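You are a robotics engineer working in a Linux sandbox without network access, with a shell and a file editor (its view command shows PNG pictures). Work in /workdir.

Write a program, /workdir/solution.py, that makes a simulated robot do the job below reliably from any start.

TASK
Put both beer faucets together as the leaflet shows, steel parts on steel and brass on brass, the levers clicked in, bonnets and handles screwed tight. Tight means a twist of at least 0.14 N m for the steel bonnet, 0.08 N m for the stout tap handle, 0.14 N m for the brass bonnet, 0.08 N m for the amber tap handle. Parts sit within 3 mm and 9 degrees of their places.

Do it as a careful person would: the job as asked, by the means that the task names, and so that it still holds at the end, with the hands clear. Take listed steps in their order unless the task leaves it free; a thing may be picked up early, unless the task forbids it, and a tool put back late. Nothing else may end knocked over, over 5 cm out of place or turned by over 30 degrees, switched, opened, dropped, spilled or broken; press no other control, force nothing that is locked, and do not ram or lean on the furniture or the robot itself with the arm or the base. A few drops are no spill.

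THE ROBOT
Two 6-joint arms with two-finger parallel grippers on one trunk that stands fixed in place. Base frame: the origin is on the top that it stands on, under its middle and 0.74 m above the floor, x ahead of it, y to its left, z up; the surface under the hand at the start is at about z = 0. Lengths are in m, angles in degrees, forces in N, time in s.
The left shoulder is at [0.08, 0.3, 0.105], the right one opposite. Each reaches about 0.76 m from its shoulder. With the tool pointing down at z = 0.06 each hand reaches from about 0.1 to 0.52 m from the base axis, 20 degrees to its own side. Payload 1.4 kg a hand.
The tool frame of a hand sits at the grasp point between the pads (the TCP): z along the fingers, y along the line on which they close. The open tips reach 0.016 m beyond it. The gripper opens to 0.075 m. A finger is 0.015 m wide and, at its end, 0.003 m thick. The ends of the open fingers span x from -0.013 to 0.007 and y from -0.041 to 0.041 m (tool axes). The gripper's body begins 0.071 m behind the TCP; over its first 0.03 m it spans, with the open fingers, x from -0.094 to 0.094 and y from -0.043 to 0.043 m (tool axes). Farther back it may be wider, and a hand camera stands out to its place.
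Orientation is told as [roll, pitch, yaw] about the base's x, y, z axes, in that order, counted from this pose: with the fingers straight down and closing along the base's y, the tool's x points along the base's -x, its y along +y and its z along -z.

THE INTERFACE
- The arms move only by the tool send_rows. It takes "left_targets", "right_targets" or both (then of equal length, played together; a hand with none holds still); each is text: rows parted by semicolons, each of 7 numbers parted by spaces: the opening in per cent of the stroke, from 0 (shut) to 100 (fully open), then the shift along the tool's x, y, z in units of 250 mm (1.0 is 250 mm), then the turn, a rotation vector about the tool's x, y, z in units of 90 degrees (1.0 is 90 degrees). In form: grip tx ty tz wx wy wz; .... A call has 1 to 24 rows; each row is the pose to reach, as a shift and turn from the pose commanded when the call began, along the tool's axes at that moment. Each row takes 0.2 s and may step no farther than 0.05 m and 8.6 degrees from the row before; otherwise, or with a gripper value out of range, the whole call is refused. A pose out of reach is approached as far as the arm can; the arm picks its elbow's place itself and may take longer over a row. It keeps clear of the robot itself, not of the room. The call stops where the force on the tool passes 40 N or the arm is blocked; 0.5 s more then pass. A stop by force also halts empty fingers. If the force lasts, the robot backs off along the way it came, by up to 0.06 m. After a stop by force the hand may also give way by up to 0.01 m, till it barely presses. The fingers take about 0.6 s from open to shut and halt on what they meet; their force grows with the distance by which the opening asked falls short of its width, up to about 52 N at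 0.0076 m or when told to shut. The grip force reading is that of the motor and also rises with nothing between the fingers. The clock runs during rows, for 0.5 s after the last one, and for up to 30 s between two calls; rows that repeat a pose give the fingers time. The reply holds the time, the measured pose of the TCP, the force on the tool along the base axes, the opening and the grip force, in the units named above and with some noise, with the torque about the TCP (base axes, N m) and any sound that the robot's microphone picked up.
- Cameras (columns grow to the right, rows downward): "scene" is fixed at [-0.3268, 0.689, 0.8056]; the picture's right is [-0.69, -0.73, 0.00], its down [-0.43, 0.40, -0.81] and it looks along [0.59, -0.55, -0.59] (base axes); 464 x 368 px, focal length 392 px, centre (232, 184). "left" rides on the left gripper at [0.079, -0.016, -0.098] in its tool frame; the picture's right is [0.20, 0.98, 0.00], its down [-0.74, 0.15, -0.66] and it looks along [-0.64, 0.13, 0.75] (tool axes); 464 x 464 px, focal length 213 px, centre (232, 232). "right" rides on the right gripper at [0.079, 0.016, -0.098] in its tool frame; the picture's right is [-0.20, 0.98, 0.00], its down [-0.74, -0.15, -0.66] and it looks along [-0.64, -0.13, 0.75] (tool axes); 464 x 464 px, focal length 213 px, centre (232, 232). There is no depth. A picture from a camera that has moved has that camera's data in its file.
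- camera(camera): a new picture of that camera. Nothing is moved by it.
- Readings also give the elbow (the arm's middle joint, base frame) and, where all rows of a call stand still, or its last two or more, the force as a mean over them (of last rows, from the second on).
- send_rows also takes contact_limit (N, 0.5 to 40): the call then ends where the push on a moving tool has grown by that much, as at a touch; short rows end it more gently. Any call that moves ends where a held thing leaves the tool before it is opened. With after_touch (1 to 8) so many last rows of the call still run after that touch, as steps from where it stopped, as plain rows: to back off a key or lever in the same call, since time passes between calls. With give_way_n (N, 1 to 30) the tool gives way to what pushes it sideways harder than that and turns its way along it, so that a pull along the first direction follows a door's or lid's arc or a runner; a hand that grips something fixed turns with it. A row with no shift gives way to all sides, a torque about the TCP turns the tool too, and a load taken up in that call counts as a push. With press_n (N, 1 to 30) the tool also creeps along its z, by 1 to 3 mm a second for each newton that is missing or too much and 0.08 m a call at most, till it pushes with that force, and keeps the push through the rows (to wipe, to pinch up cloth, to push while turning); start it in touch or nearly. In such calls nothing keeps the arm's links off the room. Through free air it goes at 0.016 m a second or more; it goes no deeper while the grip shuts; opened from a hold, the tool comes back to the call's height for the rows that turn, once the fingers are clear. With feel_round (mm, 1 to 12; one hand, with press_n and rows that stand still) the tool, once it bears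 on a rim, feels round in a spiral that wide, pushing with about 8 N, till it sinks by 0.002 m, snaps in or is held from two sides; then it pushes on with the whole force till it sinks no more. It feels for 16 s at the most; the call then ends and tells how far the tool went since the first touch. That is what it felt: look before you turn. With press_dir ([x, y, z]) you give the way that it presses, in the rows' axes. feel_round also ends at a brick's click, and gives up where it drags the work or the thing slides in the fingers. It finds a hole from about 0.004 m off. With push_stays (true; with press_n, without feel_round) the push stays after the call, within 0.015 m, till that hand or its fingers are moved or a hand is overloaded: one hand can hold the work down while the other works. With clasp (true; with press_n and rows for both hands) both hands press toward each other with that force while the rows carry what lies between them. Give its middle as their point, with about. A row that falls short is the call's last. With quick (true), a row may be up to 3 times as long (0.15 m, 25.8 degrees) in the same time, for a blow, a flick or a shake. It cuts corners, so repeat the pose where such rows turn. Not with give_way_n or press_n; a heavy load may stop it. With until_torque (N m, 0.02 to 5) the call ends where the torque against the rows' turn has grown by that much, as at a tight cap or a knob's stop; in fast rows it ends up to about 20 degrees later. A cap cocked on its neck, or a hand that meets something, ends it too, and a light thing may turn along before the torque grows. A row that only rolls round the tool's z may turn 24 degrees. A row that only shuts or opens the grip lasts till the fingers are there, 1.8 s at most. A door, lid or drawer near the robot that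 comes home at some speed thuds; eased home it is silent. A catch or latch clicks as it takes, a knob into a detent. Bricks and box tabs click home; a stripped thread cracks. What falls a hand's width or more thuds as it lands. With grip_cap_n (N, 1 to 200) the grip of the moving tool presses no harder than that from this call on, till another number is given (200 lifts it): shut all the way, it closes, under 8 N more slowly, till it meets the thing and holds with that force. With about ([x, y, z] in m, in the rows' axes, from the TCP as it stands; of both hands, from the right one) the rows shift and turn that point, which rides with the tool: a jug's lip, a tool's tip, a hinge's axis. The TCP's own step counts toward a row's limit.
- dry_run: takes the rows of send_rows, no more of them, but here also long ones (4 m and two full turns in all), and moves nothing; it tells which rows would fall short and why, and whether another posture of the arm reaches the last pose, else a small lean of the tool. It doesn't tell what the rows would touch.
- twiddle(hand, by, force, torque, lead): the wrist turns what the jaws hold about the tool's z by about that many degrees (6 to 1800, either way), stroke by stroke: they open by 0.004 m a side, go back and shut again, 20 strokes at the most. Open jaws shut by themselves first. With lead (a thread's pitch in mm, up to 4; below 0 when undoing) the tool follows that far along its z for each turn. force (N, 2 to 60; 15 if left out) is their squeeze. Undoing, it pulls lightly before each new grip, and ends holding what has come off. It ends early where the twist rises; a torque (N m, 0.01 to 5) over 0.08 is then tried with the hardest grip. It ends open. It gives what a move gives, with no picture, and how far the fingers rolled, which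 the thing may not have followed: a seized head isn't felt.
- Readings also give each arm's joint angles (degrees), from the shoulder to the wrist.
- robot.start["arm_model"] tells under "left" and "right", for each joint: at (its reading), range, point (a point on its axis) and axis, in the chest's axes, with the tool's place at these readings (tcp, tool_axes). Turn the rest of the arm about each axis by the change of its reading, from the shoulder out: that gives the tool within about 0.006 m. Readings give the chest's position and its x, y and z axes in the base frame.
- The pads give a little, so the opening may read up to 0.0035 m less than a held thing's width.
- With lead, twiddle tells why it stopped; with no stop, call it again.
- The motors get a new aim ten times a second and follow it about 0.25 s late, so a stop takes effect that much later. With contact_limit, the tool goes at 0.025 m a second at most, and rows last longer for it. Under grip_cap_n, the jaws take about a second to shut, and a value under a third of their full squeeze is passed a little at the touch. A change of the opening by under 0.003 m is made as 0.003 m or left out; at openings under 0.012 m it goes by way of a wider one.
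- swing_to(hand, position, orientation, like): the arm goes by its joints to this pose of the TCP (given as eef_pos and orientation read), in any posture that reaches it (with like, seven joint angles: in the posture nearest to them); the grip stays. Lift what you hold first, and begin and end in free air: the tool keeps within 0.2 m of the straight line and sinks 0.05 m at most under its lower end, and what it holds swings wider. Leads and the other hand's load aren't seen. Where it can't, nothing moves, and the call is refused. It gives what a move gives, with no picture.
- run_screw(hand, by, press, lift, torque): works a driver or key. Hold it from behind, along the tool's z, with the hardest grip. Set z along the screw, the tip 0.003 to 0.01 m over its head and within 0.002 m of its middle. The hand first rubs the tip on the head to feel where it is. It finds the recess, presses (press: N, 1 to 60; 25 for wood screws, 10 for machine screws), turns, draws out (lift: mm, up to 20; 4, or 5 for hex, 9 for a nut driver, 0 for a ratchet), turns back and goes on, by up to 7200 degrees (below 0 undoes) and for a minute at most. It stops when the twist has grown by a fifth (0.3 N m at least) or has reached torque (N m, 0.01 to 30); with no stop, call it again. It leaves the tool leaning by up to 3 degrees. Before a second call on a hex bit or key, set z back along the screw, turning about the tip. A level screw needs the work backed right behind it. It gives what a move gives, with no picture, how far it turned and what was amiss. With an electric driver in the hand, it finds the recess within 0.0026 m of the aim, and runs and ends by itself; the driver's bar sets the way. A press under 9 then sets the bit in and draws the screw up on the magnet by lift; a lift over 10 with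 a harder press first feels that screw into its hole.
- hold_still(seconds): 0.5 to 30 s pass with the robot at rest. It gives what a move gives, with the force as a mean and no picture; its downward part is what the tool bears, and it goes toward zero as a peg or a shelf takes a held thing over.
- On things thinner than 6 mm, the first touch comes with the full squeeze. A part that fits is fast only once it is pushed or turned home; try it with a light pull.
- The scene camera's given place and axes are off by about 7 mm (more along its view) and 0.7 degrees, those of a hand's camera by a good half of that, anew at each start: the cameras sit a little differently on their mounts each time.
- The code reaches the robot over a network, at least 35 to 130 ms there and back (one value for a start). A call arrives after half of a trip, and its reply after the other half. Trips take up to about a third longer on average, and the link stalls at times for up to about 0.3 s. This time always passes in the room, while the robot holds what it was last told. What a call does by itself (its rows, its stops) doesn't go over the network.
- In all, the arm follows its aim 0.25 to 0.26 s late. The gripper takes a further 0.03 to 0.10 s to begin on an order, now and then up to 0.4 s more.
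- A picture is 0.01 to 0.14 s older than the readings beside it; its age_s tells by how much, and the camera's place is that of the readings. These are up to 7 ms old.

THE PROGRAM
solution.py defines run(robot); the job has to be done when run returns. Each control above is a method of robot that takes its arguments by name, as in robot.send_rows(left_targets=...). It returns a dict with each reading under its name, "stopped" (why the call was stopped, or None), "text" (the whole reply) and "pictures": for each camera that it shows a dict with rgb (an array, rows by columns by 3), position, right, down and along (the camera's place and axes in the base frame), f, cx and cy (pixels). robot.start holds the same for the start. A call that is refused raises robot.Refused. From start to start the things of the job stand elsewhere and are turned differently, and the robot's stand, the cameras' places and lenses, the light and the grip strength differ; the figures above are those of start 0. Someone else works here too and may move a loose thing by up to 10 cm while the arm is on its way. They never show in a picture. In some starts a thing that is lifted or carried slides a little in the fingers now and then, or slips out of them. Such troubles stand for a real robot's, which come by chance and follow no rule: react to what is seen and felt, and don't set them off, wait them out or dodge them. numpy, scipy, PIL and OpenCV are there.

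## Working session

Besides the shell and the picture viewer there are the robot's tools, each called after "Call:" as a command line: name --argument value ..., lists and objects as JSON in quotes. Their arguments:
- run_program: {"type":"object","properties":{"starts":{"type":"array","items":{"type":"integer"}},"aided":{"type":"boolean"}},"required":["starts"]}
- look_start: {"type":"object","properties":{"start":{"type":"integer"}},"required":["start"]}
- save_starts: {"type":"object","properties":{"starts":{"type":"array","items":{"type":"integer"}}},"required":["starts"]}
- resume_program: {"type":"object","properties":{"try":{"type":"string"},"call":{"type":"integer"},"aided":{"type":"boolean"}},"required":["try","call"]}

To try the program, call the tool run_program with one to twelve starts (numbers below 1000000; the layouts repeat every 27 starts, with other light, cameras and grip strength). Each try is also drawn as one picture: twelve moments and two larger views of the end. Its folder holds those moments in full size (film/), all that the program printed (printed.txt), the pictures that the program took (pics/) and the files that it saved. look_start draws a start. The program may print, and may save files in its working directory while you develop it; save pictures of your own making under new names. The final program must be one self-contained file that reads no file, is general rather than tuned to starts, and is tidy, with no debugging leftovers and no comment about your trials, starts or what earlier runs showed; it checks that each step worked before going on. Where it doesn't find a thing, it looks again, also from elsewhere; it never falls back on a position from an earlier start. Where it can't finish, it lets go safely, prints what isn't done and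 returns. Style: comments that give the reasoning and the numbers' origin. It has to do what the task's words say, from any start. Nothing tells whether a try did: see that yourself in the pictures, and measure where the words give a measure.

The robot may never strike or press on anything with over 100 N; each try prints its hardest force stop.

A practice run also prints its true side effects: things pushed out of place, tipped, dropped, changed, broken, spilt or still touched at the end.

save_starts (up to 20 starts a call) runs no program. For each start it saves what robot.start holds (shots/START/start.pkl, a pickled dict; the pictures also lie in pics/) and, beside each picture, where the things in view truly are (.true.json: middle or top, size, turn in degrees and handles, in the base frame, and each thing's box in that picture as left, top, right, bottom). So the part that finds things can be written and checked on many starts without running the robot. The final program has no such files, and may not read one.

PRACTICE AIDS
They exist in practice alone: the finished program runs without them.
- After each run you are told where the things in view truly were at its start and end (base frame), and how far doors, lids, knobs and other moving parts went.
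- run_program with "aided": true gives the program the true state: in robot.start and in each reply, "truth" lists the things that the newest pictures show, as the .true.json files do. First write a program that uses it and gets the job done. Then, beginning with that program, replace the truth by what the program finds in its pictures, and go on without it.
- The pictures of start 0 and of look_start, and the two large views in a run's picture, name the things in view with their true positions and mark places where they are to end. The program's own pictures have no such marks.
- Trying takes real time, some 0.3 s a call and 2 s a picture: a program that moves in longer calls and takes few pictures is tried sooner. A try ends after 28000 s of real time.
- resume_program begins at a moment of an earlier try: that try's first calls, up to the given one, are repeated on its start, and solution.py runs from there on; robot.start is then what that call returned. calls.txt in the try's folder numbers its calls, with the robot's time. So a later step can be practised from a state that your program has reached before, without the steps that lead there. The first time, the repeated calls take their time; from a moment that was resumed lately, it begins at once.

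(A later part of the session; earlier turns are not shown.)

```bash
cd /workdir; ls; ls dev src; wc -l src/*; cat dev/mk.sh; cat dev/r1.py
```

```text
__pycache__
ck
dev
pics
runs
shots
solution.py
src
start0
tmp
dev:
an1.py
an10.py
an11.py
an12.py
an13.py
an14.py
an15.py
an16.py
an17.py
an18.py
an19.py
an2.py
an20.py
an21.py
an22.py
an23.py
an24.py
an25.py
an3.py
an4.py
an5.py
an6.py
an7.py
an8.py
an9.py
base0.py
crop.py
dry.py
dry2.py
errfit.py
g1.py
gfit.py
h.py
kba.py
kba2.py
kin.py
kp.py
lib.py
mk.sh
mm.py
mont.py
ortho.py
plot.py
r1.py
reach.py
res.sh
sba.py
sfit.py
sfit2.py
sfm.py
shp.py
shp2.py
st.py
sub.py
t1.py
t2.py
t3.py
t4.py
t_cal.py
t_sur.py
why.py
x0.py
x1.py
x10.py
x18.py
x2.py
x20.py
x21.py
x3.py
x4.py
x5.py
x6.py
x7.py
x8.py
x9.py

src:
a_kin.py
b_edges.py
c_models.py
c_shapes.py
d_arm.py
e_calib.py
f_find.py
g_scene.py
h_plan.py
i_hands.py
j_job.py
k_run.py
   157 src/a_kin.py
   192 src/b_edges.py
   238 src/c_models.py
   114 src/c_shapes.py
   423 src/d_arm.py
   174 src/e_calib.py
   426 src/f_find.py
   260 src/g_scene.py
   269 src/h_plan.py
   263 src/i_hands.py
   463 src/j_job.py
    21 src/k_run.py
  3000 total
#!/bin/bash
cd /workdir; cat src/*.py dev/h.py "$@" > solution.py
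import traceback
STEPS=[(k,i) for k in('seat','lever','cup','bonnet','collar','handle') for i in(0,1)]
def h_hold(h,view,hold,tag='hold'):
    r=h.scene.robot; f,a=hold.part_pose(h.arm); mid=f+a*h.part.shape.length/2; t=true_of(r,h.part,mid); name=f'{r.n:04d}_{tag}'
    overlay(view,[(h.part.shape,*h.hold.part_pose(h.arm)),(h.part.shape,f,a)],name,*((120,2) if h.part.is_rod else (40,6)))
    v=copy.copy(view); v.rgb=v.rgb.astype(np.uint8); dump((v,h.part,h.hold,hold,h.arm.pose(),t),name+'.pkl')
    if t: log('  true',tag,(mid-t['centre'])/MM,'tilt %.0f/%d'%(np.arccos(a[2])/DEG,t['tilt']))
def h_over(job,faucet):
    h=job.hands; h_hold(h,job.scene.look(h.arm),h.hold,'over')
class Halt(BaseException): pass
def h_straight(job,part,views,f,a):
    r=job.scene.robot; t=true_of(r,part,part.middle())
    for k,v in enumerate(views): overlay(v,[(part.shape,part.foot,UP),(part.shape,f,a)],f'{r.n:04d}_straight{k}',120,2)
    if t: log('  true straight',t['centre'],t['tilt'],t['yaw'])
def h_watch(h,views,hold):
    r=h.scene.robot; f,a=hold.part_pose(h.arm); mid=f+a*h.part.shape.length/2; t=true_of(r,h.part,mid); name=f'{r.n:04d}_watch'
    for k,v in enumerate(views): overlay(v,[(h.part.shape,*h.hold.part_pose(h.arm)),(h.part.shape,f,a)],name+str(k),120,2)
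    vs=[v.showing(v.rgb.astype(np.uint8)) for v in views]; dump((vs,h.part,h.hold,hold,h.arm.pose(),t),name+'.pkl')
    if t: log('  true watch',(mid-t['centre'])/MM,'tilt %.0f/%d'%(np.arccos(a[2])/DEG,t['tilt']))
def h_mishap(job,trouble):
    r=job.scene.robot; log('MISHAP',r.n,trouble,'|',' < '.join(f.name for f in traceback.extract_tb(trouble.__traceback__)[::-1][:4]),''.join(job.arms[1].heard[-3:]+job.arms[-1].heard[-3:]))
    if not isinstance(trouble,Trouble): log(traceback.format_exc()); print('EXC',repr(trouble))
    dump((job,r.n,r.truth),f'mis{r.n}.pkl'); MIS.append(r.n)
    if len(MIS)>=6 and r.n-MIS[-4]<900 or r.n>2600: raise Halt
MIS=[]
def rel(job,part):
    r=job.scene.robot; T={t['name']:t for t in r.seen}; h=T.get(TN.get(part.name,part.name)); l=T.get(part.faucet.metal+' lever')
    return h and (l and round(h['yaw']-l['yaw'])%360,h['yaw'],h['tilt'],h['centre'])
def h_twist(job,part): log('   rel',rel(job,part))
_tighten=Job.tighten
def tighten(job,part): h_twist(job,part); return _tighten(job,part)
Job.tighten=tighten
def h_inspect(h,p,V):
    if p.tumbled:
        r=h.scene.robot; t=true_of(r,p,p.middle()); log('  INSPECT',p.name,'stands' if p.stands() else 'lies',p.axis,t and ((p.middle()-t['centre'])/MM,t['tilt'],t['yaw']))
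        if t: dump((V,p,t,None),f'ring_{p.name.replace(" ","_")}{r.n}_{"up" if t["tilt"]<45 else "side" if t["tilt"]<135 else "down"}.pkl')
HOOKS.update(inspect=h_inspect,twist=h_twist,hold=h_hold,over=h_over,straight=h_straight,watch=h_watch,mishap=h_mishap)
def peek(job,arm,n):
    room=job.room; r=job.scene.robot
    for i,f in enumerate(job.faucets):
        P,E=room.viewpoints(arm,f.rim,(0.08,0.14),(0,25*DEG),20000); ok=room.in_sight(arm,P,E,f.rim+5*MM*UP); P,E=P[ok],E[ok]
        if room.visit(arm,P,unit(E-f.rim)[:,2]-np.linalg.norm(E-f.rim,axis=1)):
            v=job.scene.look(arm); v.rgb=v.rgb.astype(np.uint8); dump((v,f.rim,i<=n,job.scene.mats[arm.side]),f'peek{n}{i}.pkl')
def steps(job,first=0,last=12):
    r=job.scene.robot
    for n,(kind,i) in list(enumerate(STEPS))[first:last]:
        f=job.faucets[i]; log('=====',n,kind,f.metal,'call',r.n,'t',r.last['time'])
        if n==max(first,6): r.camera(camera='scene')
        try:
            if not job.insist(job.fit,kind,f): log('GAVE UP'); print('GAVE UP',n); return
        except Halt: return
        except Exception: traceback.print_exc(); log(traceback.format_exc()); return
        p=job.part_for(kind,f); a=min(job.arms.values(),key=lambda a:level_distance(a.pose()[0],f.rim)); snap(a.look(),f'{r.n:04d}_done'); t=true_of(r,p,p.middle())
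        if t: log('  done',t['centre'],t['tilt'],(p.middle()-t['centre'])/MM)
        dump((job,r.n,r.truth),f'ck{n+1}.pkl'); log('CK',n+1,r.n)
    if last<12: return
    for f in job.faucets: job.insist(job.finish,f)
    for a in job.arms.values(): job.room.park(a)
    import resource; log('END',r.n,r.last['time'],'MB',resource.getrusage(0).ru_maxrss//1024)
def run(robot):
    job=Job(Proxy(robot)); job.look_over(); job.scene.calibration.sightings=[]; r=job.scene.robot
    dump((job,r.n,r.truth),'ck0.pkl'); log('CK',0,r.n,[p.name for p in job.scene.parts if p.foot is None]); steps(job)
```

```bash
cd /workdir; cat src/a_kin.py src/b_edges.py
```

```text
import contextlib
import copy
import itertools
import re

import cv2
import numpy as np
from scipy.optimize import least_squares
from scipy.spatial.transform import Rotation

MM, DEG = 1e-3, np.pi / 180
UP = np.array([0.0, 0.0, 1.0])


# ======================================================================================
# Geometry
# ======================================================================================

def unit(v):
    return v / np.linalg.norm(v, axis=-1, keepdims=True)


def turn(axis, angle):
    """Rotation matrices about the x (0), y (1) or z (2) axis; angle may be an array."""
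    cos, sin = np.cos(angle), np.sin(angle)
    i, j = (axis + 1) % 3, (axis + 2) % 3
    m = np.zeros(np.shape(angle) + (3, 3))
    m[..., axis, axis] = 1
    m[..., i, i] = m[..., j, j] = cos
    m[..., j, i], m[..., i, j] = sin, -sin
    return m


def from_rotvec(v):
    return Rotation.from_rotvec(v).as_matrix()


def to_rotvec(m):
    return Rotation.from_matrix(m).as_rotvec()


def heading(angle):
    """Level unit vectors at these angles from the base's x."""
    return np.stack([np.cos(angle), np.sin(angle), np.zeros(np.shape(angle))], -1)


def azimuth(v):
    return np.arctan2(v[..., 1], v[..., 0])


def wrap(angle):
    return (angle + np.pi) % (2 * np.pi) - np.pi


def level_distance(a, b):
    return np.linalg.norm((np.asarray(a) - b)[..., :2], axis=-1)


FINGERS_DOWN = np.diag([-1.0, 1.0, -1.0])


def tool_axes(facing, lean, bank=0.0):
    """Tool axes with the fingers leaning from straight down toward the azimuth `facing`.

    The hand camera trails behind; the jaws close along a level line unless banked.
    """
    return turn(2, facing) @ turn(0, bank) @ turn(1, -np.asarray(lean)) @ FINGERS_DOWN


# ======================================================================================
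# Arm kinematics. Lengths and ranges are those of robot.start["arm_model"]; `side` is +1
# for the left arm and -1 for its mirror image, the right one.
# ======================================================================================

UPPER_ARM, FOREARM, ELBOW_BEND, WRIST = 0.264, 0.2522, 13.76 * DEG, 0.074
TCP_FROM_WRIST = np.array([0.044, 0.0, 0.1662])
JOINT_MIN = np.array([-148, -88, 2, -88, 2, -118]) * DEG
JOINT_MAX = np.array([173, 118, 175, 88, 178, 118]) * DEG


def arm_foot(side):
    return np.array([0.06, 0.3 * side, 0.105])


def chain(side, q):
    """Joint places (shoulder, elbow, wrist pitch, wrist yaw), TCP and tool axes for q."""
    yaw = turn(2, -side * q[..., 0])
    shoulder = arm_foot(side) + 0.02 * yaw[..., 0]
    elbow = shoulder + UPPER_ARM * (yaw @ turn(1, q[..., 1]))[..., 2]
    pitch = elbow + FOREARM * (yaw @ turn(1, q[..., 1] + q[..., 2] - ELBOW_BEND))[..., 2]
    link = yaw @ turn(1, q[..., 1] + q[..., 2] + q[..., 3])
    wrist = pitch + WRIST * link[..., 2]
    axes = link @ turn(0, -side * (q[..., 4] - np.pi / 2)) @ turn(2, -side * q[..., 5])
    return (shoulder, elbow, pitch, wrist), wrist + axes @ TCP_FROM_WRIST, axes


def forward(side, q):
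    return chain(side, np.asarray(q))[1:]


def inverse(side, tcp, axes):
    """Joint angles for tool poses (elbow up); NaN where the arm is too short."""
    wrist = tcp - axes @ TCP_FROM_WRIST - arm_foot(side)
    yaw = azimuth(wrist)
    local = turn(2, -yaw) @ axes
    sway = np.arcsin(np.clip(-local[..., 1, 2], -1, 1))
    pitch = np.arctan2(local[..., 0, 2], local[..., 2, 2]) % (2 * np.pi)
    rest = turn(0, -sway) @ turn(1, -pitch) @ local
    roll = np.arctan2(rest[..., 1, 0], rest[..., 0, 0])
    out = np.hypot(wrist[..., 0], wrist[..., 1]) - 0.02 - WRIST * np.sin(pitch)
    up = wrist[..., 2] - WRIST * np.cos(pitch)
    cos = (out**2 + up**2 - UPPER_ARM**2 - FOREARM**2) / (2 * UPPER_ARM * FOREARM)
    bend = np.arccos(np.where(abs(cos) <= 1, cos, np.nan))
    shoulder = np.arctan2(out, up) - np.arctan2(FOREARM * np.sin(bend),
                                                UPPER_ARM + FOREARM * np.cos(bend))
    elbow = bend + ELBOW_BEND
    return np.stack([-side * yaw, shoulder, elbow, pitch - shoulder - elbow,
                     np.pi / 2 - side * sway, -side * roll], -1)


def joint_room(q):
    """How far the nearest joint is from its end; negative where q can't be reached."""
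    return np.nan_to_num(np.minimum(q - JOINT_MIN, JOINT_MAX - q).min(-1), nan=-1.0)


# Beyond the motors' encoders the links give under their own weight, and fall to one side of
# their gears' play as the torque passes JOINT_BALANCE (N m), give or take JOINT_STICK. The
# link masses (kg) are rough; the other figures are fitted to camera measurements with them.
LINK_MASS = (1.4, 1.0, 0.45, 0.9)
JOINT_GIVE = np.array([0.0, 0.056, 0.09, 0.19, 0.4, 0.0]) * DEG  # for each N m
JOINT_FALL = np.array([0.0, 0.39, 0.0, 0.19, 0.14, 0.0]) * DEG
JOINT_BALANCE = np.array([0.0, -1.0, 0.0, 0.015, 0.015, 0.0])
JOINT_STICK = np.array([1.0, 0.22, 1.0, 0.04, 0.03, 1.0])


def sag(side, q):
    """Angles by which gravity turns the links beyond their motors."""
    joints, _, axes = chain(side, q)
    yaw = turn(2, -side * q[..., 0])
    sway_axis = -side * (yaw @ turn(1, q[..., 1] + q[..., 2] + q[..., 3]))[..., 0]
    masses = [(a + b) / 2 for a, b in zip(joints, joints[1:])] + [joints[3] + 0.06 * axes[..., 2]]
    torque = np.zeros(q.shape)
    for j, axis in enumerate([yaw[..., 1]] * 3 + [sway_axis]):
        moment = sum(kg * (at - joints[j]) for kg, at in zip(LINK_MASS[j:], masses[j:]))
        torque[..., j + 1] = 9.81 * (moment[..., 0] * axis[..., 1] - moment[..., 1] * axis[..., 0])
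    return JOINT_GIVE * torque + JOINT_FALL * np.tanh((torque - JOINT_BALANCE) / JOINT_STICK)


def camera_mount(side, error=np.zeros(6)):
    """A hand camera's place and axes (right, down, along) in the tool frame.

    `error` is its shift and turn from the nominal mount that the interface states.
    """
    along = unit(np.array([-0.643, 0.1332 * side, 0.7541]))
    right = unit(np.array([along[1], -along[0], 0.0]))
    axes = np.stack([right, np.cross(along, right), along], 1)
    return np.array([0.0786, -0.0163 * side, -0.098]) + error[:3], from_rotvec(error[3:]) @ axes


# ======================================================================================
# Pictures and edge fitting
# ======================================================================================

class View:
    """A picture, with the place and axes (right, down, along) of its camera."""

    def __init__(self, picture):
        self.rgb = np.asarray(picture["rgb"], np.uint8)
        self.f = picture["f"]
        # cx and cy count from the picture's corner, array indices from a pixel's middle.
        self.centre = np.array([picture["cx"], picture["cy"]]) - 0.5
        self.place = np.array(picture["position"], float)
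        told = np.stack([picture["right"], picture["down"], picture["along"]], 1)
        self.axes = Rotation.from_matrix(told).as_matrix()
        self.blocked = np.zeros(self.rgb.shape[:2], np.uint8)

    def showing(self, image):
        """The same view with another picture in it."""
        other = copy.copy(self)
        other.rgb = image
        return other

    def pixels(self, points, pose=None):
        place, axes = pose or (self.place, self.axes)
        local = (points - place) @ axes
        return self.centre + self.f * local[..., :2] / np.maximum(local[..., 2:], 1e-4)

    def rays(self, pixels):
        flat = (np.asarray(pixels, float) - self.centre) / self.f
        return unit(np.concatenate([flat, np.ones(flat.shape[:-1] + (1,))], -1) @ self.axes.T)

    def on_level(self, pixels, z):
        rays = self.rays(pixels)
        return self.place + rays * (z - self.place[2]) / np.minimum(rays[..., 2:], -1e-3)

    def silhouette(self, bodies):
        """A mask of the pixels covered by convex bodies, each given by its corners."""
        mask = np.zeros(self.rgb.shape[:2], np.uint8)
        for points in bodies:
            depth = (points - self.place) @ self.axes[:, 2] - 0.01
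            front, back = depth > 0, depth <= 0
            if front.any():
                share = (depth[front, None] / (depth[front, None] - depth[back]))[..., None]
                cut = points[front, None] + share * (points[back] - points[front, None])
                pixels = self.pixels(np.r_[points[front], cut.reshape(-1, 3)])
                cv2.fillConvexPoly(mask, cv2.convexHull((4 * pixels).astype(np.int32)), 1, shift=2)
        return mask

    def shows(self, pixels, border=3):
        """Whether these pixels lie in the picture and off the camera's own gripper."""
        size = np.array(self.rgb.shape[1::-1])
        inside = ((pixels >= border) & (pixels <= size - 1 - border)).all(-1)
        index = np.clip(np.nan_to_num(pixels), 0, size - 1).round().astype(int)
        return inside & (self.blocked[index[..., 1], index[..., 0]] == 0)


def blurred(image, width):
    return cv2.GaussianBlur(np.float32(image), (0, 0), width)


def disc(radius):
    return cv2.getStructuringElement(cv2.MORPH_ELLIPSE, (2 * radius + 1,) * 2)


def sample(image, pixels):
    """Interpolated values of an image at an array of pixels."""
    flat = np.clip(pixels.reshape(-1, 2), -9, 9999).astype(np.float32)
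    width = 4096  # cv2.remap takes only maps with sides under 32767
    grid = np.resize(flat, (len(flat) // width + 1, np.clip(len(flat), 1, width), 2))
    values = cv2.remap(np.float32(image), grid, None, cv2.INTER_LINEAR, borderMode=cv2.BORDER_REPLICATE)
    return values.reshape((-1,) + image.shape[2:])[:len(flat)].reshape(
        pixels.shape[:-1] + image.shape[2:])


GLARE = 0.34  # px by which blur shifts an edge to its darker side, as the pictures' gamma has it


def find_edges(image, pixels, normals, reach, polarity):
    """Offset (px) and height of the best colour step along each normal within `reach`.

    Polarity +1 asks for a step to brighter along the normal, -1 to darker, 0 for either.
    """
    steps = np.arange(-reach - 1.25, reach + 1.3, 0.5)
    tangents = normals[:, ::-1] * [1, -1]
    line = pixels[:, None] + steps[:, None] * normals[:, None]
    profile = sum(sample(image, line + k * tangents[:, None]) for k in (-1, 0, 1)) / 3
    rise = np.atleast_3d(profile[:, 3:] - profile[:, :-3])
    offsets = (steps[3:] + steps[:-3]) / 2
    height = np.linalg.norm(rise, axis=-1)
    height *= polarity[:, None] * rise.sum(-1) >= 0
    peak = (height[:, 1:-1] >= height[:, :-2]) & (height[:, 1:-1] >= height[:, 2:])
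    # A step of 60 levels is a sure edge: beyond that only nearness counts.
    merit = peak * np.tanh(height[:, 1:-1] / 60) * np.exp(-(offsets[1:-1] / reach)**2)
    best = merit.argmax(1)
    rows = np.arange(len(pixels))
    low, top, high = (height[rows, best + k] for k in range(3))
    between = np.clip(0.5 * (low - high) / np.minimum(low - 2 * top + high, -1e-6), -0.5, 0.5)
    offset = offsets[best + 1] + 0.5 * between
    if image.ndim == 3:
        offset += GLARE * rise[rows, best + 1].sum(-1) / np.maximum(np.sqrt(3) * top, 1e-6)
    return offset, top * peak[rows, best]


class Edges:
    """Points on a model's edges, with the edges' directions and the way out of the body."""

    def __init__(self, points, tangents, outward, polarity=0):
        self.points = np.asarray(points, float)
        self.tangents = np.broadcast_to(tangents, self.points.shape)
        self.outward = np.broadcast_to(outward, self.points.shape)
        self.polarity = np.broadcast_to(polarity, len(self.points))

    def __getitem__(self, keep):
        return Edges(self.points[keep], self.tangents[keep], self.outward[keep],
                     self.polarity[keep])

    @staticmethod
    def join(parts):
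        return Edges(*(np.concatenate([getattr(part, name) for part in parts])
                       for name in ("points", "tangents", "outward", "polarity")))

    @staticmethod
    def line(a, b, outward, polarity=0, spacing=4 * MM):
        a, b = np.asarray(a, float), np.asarray(b, float)
        count = max(1, round(np.linalg.norm(b - a) / spacing))
        share = (np.arange(count)[:, None] + 0.5) / count
        return Edges(a + share * (b - a), unit(b - a), outward, polarity)

    def moved(self, place, axes):
        return Edges(self.points @ axes.T + place, self.tangents @ axes.T,
                     self.outward @ axes.T, self.polarity)

    def in_picture(self, view, pose=None):
        """Pixels of the points, and the edges' outward normals in the picture."""
        pixels = view.pixels(self.points, pose)
        along = unit(view.pixels(self.points + 1e-4 * self.tangents, pose) - pixels + 1e-12)
        normals = along[:, ::-1] * [1, -1]
        out = view.pixels(self.points + 1e-4 * self.outward, pose) - pixels
        return pixels, normals * np.where((normals * out).sum(1) < 0, -1, 1)[:, None]


class Fit:
    """Result of fit_edges: parameters, what the pictures tell of them, and how well it fits."""

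    def __init__(self, x, information, share, count):
        self.x, self.information, self.share, self.count = x, information, share, count


EDGE_NOISE = 0.6  # px; twice the scatter of single points, as neighbours err alike
EDGE_FLOOR = 14.0  # colour levels; steps below that drown in the cameras' grain


def fit_edges(model, spread, reaches, start=None):
    """Fits parameters so that a model's edges lie on those in one or more pictures.

    model(x) gives a list of (view, camera pose or None, Edges, function of x that gives the
    pixels of those same edge points). Parameters have zero mean and the given spread.
    """
    spread = np.asarray(spread, float)
    x = np.zeros(len(spread)) if start is None else np.array(start, float)
    information, share, count = np.zeros((len(x), len(x))), 0.0, 0
    for reach in reaches:
        slopes, gaps, heights = [], [], []
        for view, pose, edges, pixels_at in model(x):
            pixels, normals = edges.in_picture(view, pose)
            seen = view.shows(pixels)
            if seen.sum() < 3:
                continue
            pixels, normals = pixels[seen], normals[seen]
            gap, height = find_edges(view.rgb, pixels, normals, reach, edges.polarity[seen])
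            height *= view.shows(pixels + gap[:, None] * normals)
            slopes.append(np.stack([((pixels_at(x + 1e-6 * e)[seen] - pixels) * normals).sum(1)
                                    for e in np.eye(len(x))], 1) / 1e-6)
            gaps.append(gap)
            heights.append(height)
        if not gaps:
            break
        slope, gap, height = np.concatenate(slopes), np.concatenate(gaps), np.concatenate(heights)
        trust = np.clip(height / EDGE_FLOOR - 0.5, 0, 1) / EDGE_NOISE**2
        step = np.zeros(len(x))
        for scale in np.geomspace(reach, max(0.7, reach / 5), 5):
            weight = trust / (1 + ((gap - slope @ step) / scale)**2)**2
            information = slope.T @ (slope * weight[:, None])
            step = np.linalg.solve(information + np.diag(spread**-2),
                                   slope.T @ (weight * gap) - x * spread**-2)
        x = x + step
        good = (abs(gap - slope @ step) < 0.8) & (height > EDGE_FLOOR)
        share, count = good.mean(), good.sum()
    return Fit(x, information, share, count)
```

```bash
cd /workdir; cat src/c_models.py src/c_shapes.py
```

```text
def corners(low, high):
    return np.array([[x, y, z] for x in (low[0], high[0]) for y in (low[1], high[1])
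                     for z in (low[2], high[2])])


def ray_hits_box(eye, points, low, high):
    """Whether the box lies between the eye and each point."""
    way = points - eye
    way = np.where(abs(way) < 1e-9, 1e-9, way)
    a, b = (np.asarray(low) - eye) / way, (np.asarray(high) - eye) / way
    enter, leave = np.minimum(a, b).max(-1), np.maximum(a, b).min(-1)
    return (enter < leave) & (enter < 1) & (leave > 0)


# ======================================================================================
# The gripper as its own camera sees it. Finger points are (x, distance out from the pad,
# z) in the tool frame, triangulated from pictures at several openings.
# ======================================================================================

FINGER_BACK = [((5.67, 3.25, 12.08), (5.64, 6.89, -8.13), (0, 1, 0), 8),
               ((5.82, 8.43, -14.56), (5.91, 22.1, -47.37), (0, 1, 0), 14),
               ((5.57, 0.6, 14.7), (5.57, 1.8, 14.7), (0, 0, 1), 1)]
FINGER_PAD = [((-9.0, -0.2, 10.57), (-34.54, 1.15, -17.33), (-1, -1, 0), 12),
              ((3.5, 0.15, 15.05), (-6.5, 0.06, 14.44), (0, -1, 1), 3)]
FINGER_PIECES = [
    np.array([(x, y, z) for x, z, thick in [(6, 15, 3), (-7, 15, 3), (6, -11, 7.5), (-29, -11, 7.5)]
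              for y in (-0.3, thick)]) * MM,
    np.array([(x, y, z) for x, z, thick in [(6, -11, 7.5), (-29, -11, 7.5), (7, -54, 26),
                                            (8, -70, 26), (-60, -33, 10), (-94, -50, 14),
                                            (-94, -70, 26)] for y in (0.5, thick)]) * MM]
GRIPPER_BODY = corners((-0.094, -0.052, -0.16), (0.004, 0.052, -0.066))


def on_finger(points, finger, opening):
    return np.asarray(points) * [1, finger, 1] + [0, finger * opening / 2, 0]


def finger_edges(opening):
    """The outlines of open fingers, dark against whatever lies behind them."""
    parts = []
    for finger in (-1, 1):
        for a, b, outward, count in FINGER_BACK + FINGER_PAD:
            a, b = on_finger(np.array([a, b]) * MM, finger, opening)
            parts.append(Edges.line(a, b, np.array(outward) * [1, finger, 1], 1,
                                    np.linalg.norm(b - a) / count))
    return Edges.join(parts)


def gripper_mask(view, mount, opening, margin=3):
    mask = np.zeros(view.rgb.shape[:2], np.uint8)
    pieces = [on_finger(piece, finger, opening) for piece in FINGER_PIECES for finger in (-1, 1)]
    for piece in pieces + [GRIPPER_BODY]:
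        outline = cv2.convexHull((16 * view.pixels(piece, mount)).astype(np.int32))
        cv2.fillConvexPoly(mask, outline, 1, shift=4)
    return cv2.dilate(mask, disc(margin))


# ======================================================================================
# The faucet stand, in its own frame: origin under the middle of its plate, x from the
# spouts to the back, y toward the steel faucet. Measured from calibrated pictures.
# ======================================================================================

PLATE = np.array([(-97.2, -134.5, 0.0), (97.2, 134.5, 4.0)]) * MM
PLATE_NEAR_EDGE = 3.2 * MM  # its sides mirror the mat, so a near edge shows at this height
TRAY, TRAY_ROUND = np.array([(-87.8, -105.1, 4.2), (8.3, 105.1, 14.5)]) * MM, 2.3 * MM
TOWER, TOWER_ROUND = np.array([(12.9, -109.5, 4.2), (81.7, 109.5, 122.1)]) * MM, 4.9 * MM
BOLT = np.array([85.0, 122.0, 7.0]) * MM  # the top of one of the four in the plate's corners
LABEL_MIDDLE, LABEL_HALF = np.array([47.3, 60.0, 122.8]) * MM, np.array([10.0, 32.0]) * MM
NECK_RIM = np.array([-42.5, 60.0, 130.9]) * MM
FAUCET_BOXES = np.array([[(-84, -14, 78), (15, 14, 110)], [(-88, -9, 45), (-68, 9, 90)],
                         [(-4, -19, 74), (15, 19, 114)]]) * MM


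def box_outline(eye, box, rounding, skip):
    """The outline of a dark box with rounded edges. `skip` names edges by their way out."""
    low, high = box[0] + rounding, box[1] - rounding
    parts = []
    for along in np.eye(3)[high - low > 0.03]:
        for signs in ((-1, -1), (-1, 1), (1, -1), (1, 1)):
            out = np.insert(signs, along.argmax(), 0)
            corner = np.where(out > 0, high, low)
            to_eye = (eye - corner) * (1 - along)
            across = unit(np.cross(along, to_eye))
            normal = np.sign(across @ out) * across + rounding * to_eye / (to_eye @ to_eye)
            if (normal * out + along).min() > 0.05 and not skip(out):
                start = corner + rounding * normal
                parts.append(Edges.line(start + 6 * MM * along,
                                        start + (high - low - 6 * MM) * along, normal, 1, 7 * MM))
    return parts


def stand_edges(eye):
    """The edges of the stand that show clearly from a point in its frame."""
    # Where tray and tower meet, dark lies on dark and the edge is unsure.
    parts = box_outline(eye, TRAY, TRAY_ROUND, lambda out: out[0] > 0)
    parts += box_outline(eye, TOWER, TOWER_ROUND, lambda out: out[2] < 0)
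    for across, along in (np.eye(3)[:2], np.eye(3)[1::-1]):
        for out in (-across, across):
            middle = out * PLATE[1]
            middle[2] = PLATE_NEAR_EDGE if (eye - middle) @ out > 0 else PLATE[1, 2]
            reach = along * (PLATE[1] - 8 * MM)
            parts.append(Edges.line(middle - reach, middle + reach, out, 0, 7 * MM))
            for side in (-1, 1) if eye[2] > 0.15 else ():
                middle = LABEL_MIDDLE * [1, side, 1] + out * (LABEL_HALF @ across[:2])
                reach = along * (LABEL_HALF @ along[:2] - 2 * MM)
                parts.append(Edges.line(middle - reach, middle + reach, out, -1))
    edges = Edges.join(parts)
    hidden = ray_hits_box(eye, edges.points, TOWER[0] + 4 * MM, TOWER[1] - 4 * MM)
    neck = np.array([(-57, -15, 100), (-27, 15, 133)]) * MM
    for side in (-1, 1):
        for low, high in [*FAUCET_BOXES, neck] + np.array([0, side * NECK_RIM[1], 0]):
            hidden |= ray_hits_box(eye, edges.points, low, high)
    return edges[~hidden]


# ======================================================================================
# Obstacles
# ======================================================================================

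class Solid:
    """A box (3 half sizes) or a cylinder about its z (radius, half length), maybe padded."""

    def __init__(self, middle, half, axes=np.eye(3), pad=0.0):
        self.middle, self.half = np.asarray(middle, float), np.asarray(half, float)
        self.axes, self.pad = axes, pad

    @staticmethod
    def box(low, high):
        return Solid((np.asarray(low) + high) / 2, (np.asarray(high) - low) / 2)

    @staticmethod
    def rod(a, b, radius):
        a, b = np.asarray(a, float), np.asarray(b, float)
        return Solid((a + b) / 2, (radius, np.linalg.norm(b - a) / 2), axes_about(b - a))

    def moved(self, place, axes):
        return Solid(axes @ self.middle + place, self.half, axes @ self.axes, self.pad)

    def hull(self, margin=0.0):
        half = self.half + self.pad + margin
        if len(half) == 3:
            return corners(-half, half) @ self.axes.T + self.middle
        rim = half[0] * heading(np.arange(0, 360, 30) * DEG)
        return np.r_[rim - half[1] * UP, rim + half[1] * UP] @ self.axes.T + self.middle

    def distance(self, points):
        local = abs((points - self.middle) @ self.axes)
        if len(self.half) == 2:
            local = np.stack([np.hypot(local[..., 0], local[..., 1]), local[..., 2]], -1)
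        beyond = local - self.half
        return (np.sqrt((np.maximum(beyond, 0)**2).sum(-1)) + np.minimum(beyond.max(-1), 0)
                - self.pad)


def axes_about(direction):
    """Some right-handed axes whose z is the given direction."""
    z = unit(np.asarray(direction, float))
    x = unit(np.cross(UP if abs(z[2]) < 0.9 else [0.0, 1.0, 0.0], z))
    return np.stack([x, np.cross(z, x), z], 1)


def stand_solids():
    """The plate and the tray first, then all that stands on them."""
    solids = [Solid.box(*PLATE), Solid.box(*TRAY), Solid.box(*TOWER)]
    for side in (-1, 1):
        solids += [Solid.box(*box) for box in FAUCET_BOXES + [0, side * NECK_RIM[1], 0]]
        rim = NECK_RIM * [1, side, 1]
        solids.append(Solid.rod(rim - 0.03 * UP, rim, 12 * MM))
        solids += [Solid.rod(top * [1, 1, 0], top, 6 * MM) for top in BOLT * [[1, side, 1], [-1, side, 1]]]
    return solids


ARM_PLATE, ARM_PLATE_HALF = arm_foot(1) * [1, 1, 0], np.array([34.5, 99, 3]) * MM


def robot_solids():
    """What doesn't move of the robot."""
    # The mast between the arms: its foot, its leaning pole and the room under its head.
    solids = [Solid.rod((0, 0, 0), (0, 0, 0.05), 0.051), Solid.rod((0, 0, 0), (0, 0, 0.09), 0.043),
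              Solid.rod((0, 0, 0.07), (-0.2, 0, 0.55), 0.033),
              Solid.rod((0, 0, 0.07), (-0.1, 0, 0.65), 0.033)]
    for side in (-1, 1):
        # An arm's plate, its base motor and the room that its shoulder sweeps.
        foot = ARM_PLATE * [1, side, 1]
        solids += [Solid(foot, ARM_PLATE_HALF), Solid.rod(foot, foot + 0.07 * UP, 0.039),
                   Solid.rod(foot + 0.06 * UP, foot + 0.14 * UP, 0.06)]
    return solids


def hand_balls(side, opening):
    """Balls (x, y, z, radius in the tool frame) that cover the gripper and its camera."""
    finger = [(x, 1.5, 13.3, 1.7) for x in (4.3, 0.8, -2.7, -6)]
    finger += [(x, 2, 8, 2.2) for x in (3.8, -4, -10.5)] + [(x, 2.5, 1, 3) for x in (3, -6, -16)]
    finger += [(x, 3.5, -9, 4) for x in (2, -11, -24)] + [(x, 6, -22, 6.5) for x in (0, -18, -38)]
    finger += [(x, 9, -37, 10) for x in (-3, -28, -55)]
    finger += [(x, 13, -57, 14) for x in (-6, -32, -58, -82)]
    finger = np.array(finger) * MM
    balls = [np.c_[on_finger(finger[:, :3], sign, opening), finger[:, 3]] for sign in (-1, 1)]
    body = [(x, y, -84, 20) for x in (-10, -44, -78) for y in (-34, 0, 34)]
    body += [(-44, 0, z, 36) for z in (-115, -145)]
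    body += [(87, -18 * side, -107, 24), (55, -12 * side, -128, 15), (20, -6 * side, -146, 15)]
    return np.concatenate(balls + [np.array(body) * MM])


def from_guard(points):
    """The way to each point from the level bar that the robot guards over the nearer arm's plate."""
    middle = (ARM_PLATE + [0.002, 0, 0.038]) * np.where(points[..., 1:2] > 0, 1, [1, -1, 1])
    return points - np.clip(points, middle - [0, 0.071, 0], middle + [0, 0.071, 0])


def guard_gap(side, q, opening):
    """How far a hand is from the guard that the robot keeps round the nearer arm's foot.

    The guard is far coarser than the parts; this is a fit to dry_run's refusals, good to 5 mm.
    """
    tcp, axes = forward(side, q)
    finger = np.array([(2, 19, -50), (-2, -3, 9)]) * MM
    balls = np.r_[np.array([(93, -20 * side, -111), (-53, 0, -68)]) * MM,
                  on_finger(finger, -1, opening), on_finger(finger, 1, opening)]
    at = tcp[..., None, :] + balls @ axes.swapaxes(-1, -2)
    bar = np.linalg.norm(from_guard(at), axis=-1)
    at[..., 1] = abs(at[..., 1])
    post = np.linalg.norm(at - np.clip(at, ARM_PLATE, ARM_PLATE + 0.135 * UP), axis=-1) - 0.019
    return (np.minimum(bar, post) - np.array([55, 109, 52, 53, 52, 53]) * MM).min(-1)


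def link_balls(side, q):
    """Places and radii of balls that cover the upper arm, the forearm and the wrist."""
    (shoulder, elbow, pitch, wrist), _, _ = chain(side, q)
    yaw = turn(2, -side * q[..., 0])
    forearm = (yaw @ turn(1, q[..., 1] + q[..., 2]))[..., 2]
    motor_side = -(yaw @ turn(1, q[..., 1] + q[..., 2] + q[..., 3]))[..., 0]
    places = [shoulder + share * (elbow - shoulder) for share in (0.3, 0.5, 0.7, 1.0)]
    places += [pitch - back * forearm for back in (0.21, 0.15, 0.1, 0.05, 0.0)]
    places += [wrist, wrist + 0.057 * motor_side]
    return np.stack(places, -2), np.array([45, 45, 45, 60, 58, 42, 42, 42, 48, 50, 43]) * MM


# ======================================================================================
# The parts are all turned on a lathe. A shape is its profile: (height, radius) corners in
# mm from the end that goes down, measured from close pictures.
# ======================================================================================

class Shape:
    def __init__(self, profile):
        self.profile = np.array(profile, float) * MM
        self.length, self.radius = self.profile.max(0)

    def radius_at(self, height):
        return np.interp(height, *self.profile.T)

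    def covers(self, points, margin=0.0):
        """Whether points in the shape's frame lie inside it."""
        return ((np.hypot(points[..., 0], points[..., 1]) < self.radius_at(points[..., 2]) + margin)
                & (points[..., 2] > -margin) & (points[..., 2] < self.length + margin))

    def edges(self, eye, spacing):
        """The outline as seen from a point in the shape's frame."""
        off_axis, toward = np.hypot(eye[0], eye[1]) + 1e-9, azimuth(eye)
        heights, radii = self.profile.T
        slopes = np.diff(radii) / np.diff(heights)
        # Each band between two corners faces the eye within this angle to either side.
        facing = np.arccos(np.clip((radii[1:] + slopes * (eye[2] - heights[1:])) / off_axis, -1, 1))
        facing = np.r_[np.pi * (eye[2] < 0), facing, np.pi * (eye[2] > self.length)]
        parts = []
        for k, (height, radius) in enumerate(self.profile):
            if k in (0, len(slopes)) or slopes[k] < slopes[k - 1]:
                low, high = sorted(facing[k:k + 2])
                count = round((high - low) * radius / spacing)
                angles = low + (high - low) * (np.arange(count) + 0.5) / max(count, 1)
                out = heading(toward + np.r_[angles, -angles])
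                parts.append(Edges(radius * out + height * UP, np.cross(UP, out), out))
            if k < len(slopes) and 0 < facing[k + 1] < np.pi:
                for out in heading(toward + np.array([-1, 1]) * facing[k + 1]):
                    a, b = radii[k:k + 2, None] * out + heights[k:k + 2, None] * UP
                    if np.linalg.norm(b - a) > spacing / 2:
                        parts.append(Edges.line(a, b, out, 0, spacing))
        edges = Edges.join(parts)
        # Where the profile narrows again, the part hides some of its own outline.
        way = unit(eye - edges.points)[:, None] * np.arange(2, 30, 2)[:, None] * MM
        return edges[~self.covers(edges.points[:, None] + way, -0.2 * MM).any(1)]

    def horizon(self, eye, up, spacing):
        """The outline that a mirroring part shows: its lower sides only mirror the mat."""
        if self.length < 0.03:
            # A ring that stands shows its top; one that lies, its upper side between two arcs.
            out = heading(azimuth(up) + np.linspace(-np.pi, np.pi, round(2 * np.pi * self.radius / spacing))[1:])
            low, high = (self.radius - 0.4 * MM) * out + np.multiply.outer(
                [[0.4 * MM], [self.length - 0.4 * MM]], UP)
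            along = np.cross(UP, out)
            if up[2] > 0.9:
                return Edges(high, along, out)
            facing = out @ unit(eye)
            lit = np.flatnonzero((facing > 0) & (2 * facing * (out @ up) > unit(eye) @ up))
            parts = [Edges(low, along, -UP)[lit], Edges(high, along, UP)[lit]]
            if self is not BONNET and len(lit):  # knurls blur the sides of the band
                parts += [Edges.line(low[k], high[k], way * along[k], 0, spacing)
                          for k, way in ((lit[0], -1), (lit[-1], 1))]
            return Edges.join(parts)
        heights = np.linspace(0, self.length, round(self.length / spacing) + 2)
        radii = self.radius_at(heights)
        around = heading(azimuth(up) + np.linspace(-np.pi, np.pi, 49))
        points = radii[:, None, None] * around + heights[:, None, None] * UP
        normals = unit(around - np.gradient(radii, heights)[:, None, None] * UP)
        to_eye = unit(eye - points)
        facing = (normals * to_eye).sum(-1)
        rise = 2 * facing * (normals @ up) - to_eye @ up  # of the mirrored ray
        rows, columns = np.nonzero((rise[:, 1:] * rise[:, :-1] < 0) & (facing[:, 1:] > 0.15))
        share = rise[rows, columns] / (rise[rows, columns] - rise[rows, columns + 1])
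        step = points[rows, columns + 1] - points[rows, columns]
        meridian = np.cross(normals[rows, columns], unit(step))
        parts = [Edges(points[rows, columns] + share[:, None] * step, meridian,
                       unit(step) * np.sign(rise[rows, columns])[:, None])]
        for end, out in ((0, -UP), (-1, UP)):
            lit = (rise[end] > 0.3) & (facing[end] > 0.15) & (np.arange(49) % 3 == 0)
            parts.append(Edges(points[end, lit], np.cross(UP, around[lit]), out))
        return Edges.join(parts)


def ring(height, radius, chamfer):
    return Shape([(0, radius - chamfer), (chamfer, radius), (height - chamfer, radius),
                  (height, radius - chamfer)])


def ball(middle, radius, first, last):
    return [(middle - radius * np.cos(angle), radius * np.sin(angle))
            for angle in np.linspace(first, last, 8) * DEG]


# Seat, cup and collar are alike at both ends; a bonnet has a plate on top.
SEAT, CUP, COLLAR = ring(9.0, 8.3, 0.8), ring(11.0, 8.3, 0.8), ring(14.0, 8.5, 0.8)
BONNET = ring(17.0, 15.5, 1.2)
LEVER = Shape([(0, 2.85), (6.8, 3.4), *ball(13.8, 7.75, 38, 132), (20.1, 4.6), (47.5, 4.6),
               (48, 4.35), (60.2, 4.35), (60.8, 3.7)])
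HANDLE = Shape([(0, 7.8), (15, 7.8), (15.5, 8.75), (55, 11.65), (75, 13.05), (88, 13.85),
                (94, 13.95), (98, 12.9), (101.5, 10.3), (104, 5.5)])


def lying_pose(shape, spot, yaw):
    """Foot and axis of a part that lies on the mat with its top toward `yaw`."""
    # A lever rests on its ball and its top end, a handle on its ferrule and its belly.
    slope, height = {LEVER: (-4.2 * DEG, 8.8 * MM), HANDLE: (3 * DEG, 9 * MM)}.get(shape, (0, shape.radius))
    axis = heading(yaw) * np.cos(slope) + UP * np.sin(slope)
    return spot * [1, 1, 0] + height * UP - shape.length / 2 * heading(yaw), axis


def ring_poses(shape, spot, tumbled, yaw=0.0):
    """Foot and axis of a ring that stands on this spot; of one that may have tumbled, lying too."""
    lying = [lying_pose(shape, spot, yaw + off) for off in np.arange(-60, 91, 30) * DEG if tumbled]
    return [(spot, UP)] + [(foot + spot[2] * UP, axis) for foot, axis in lying]
```

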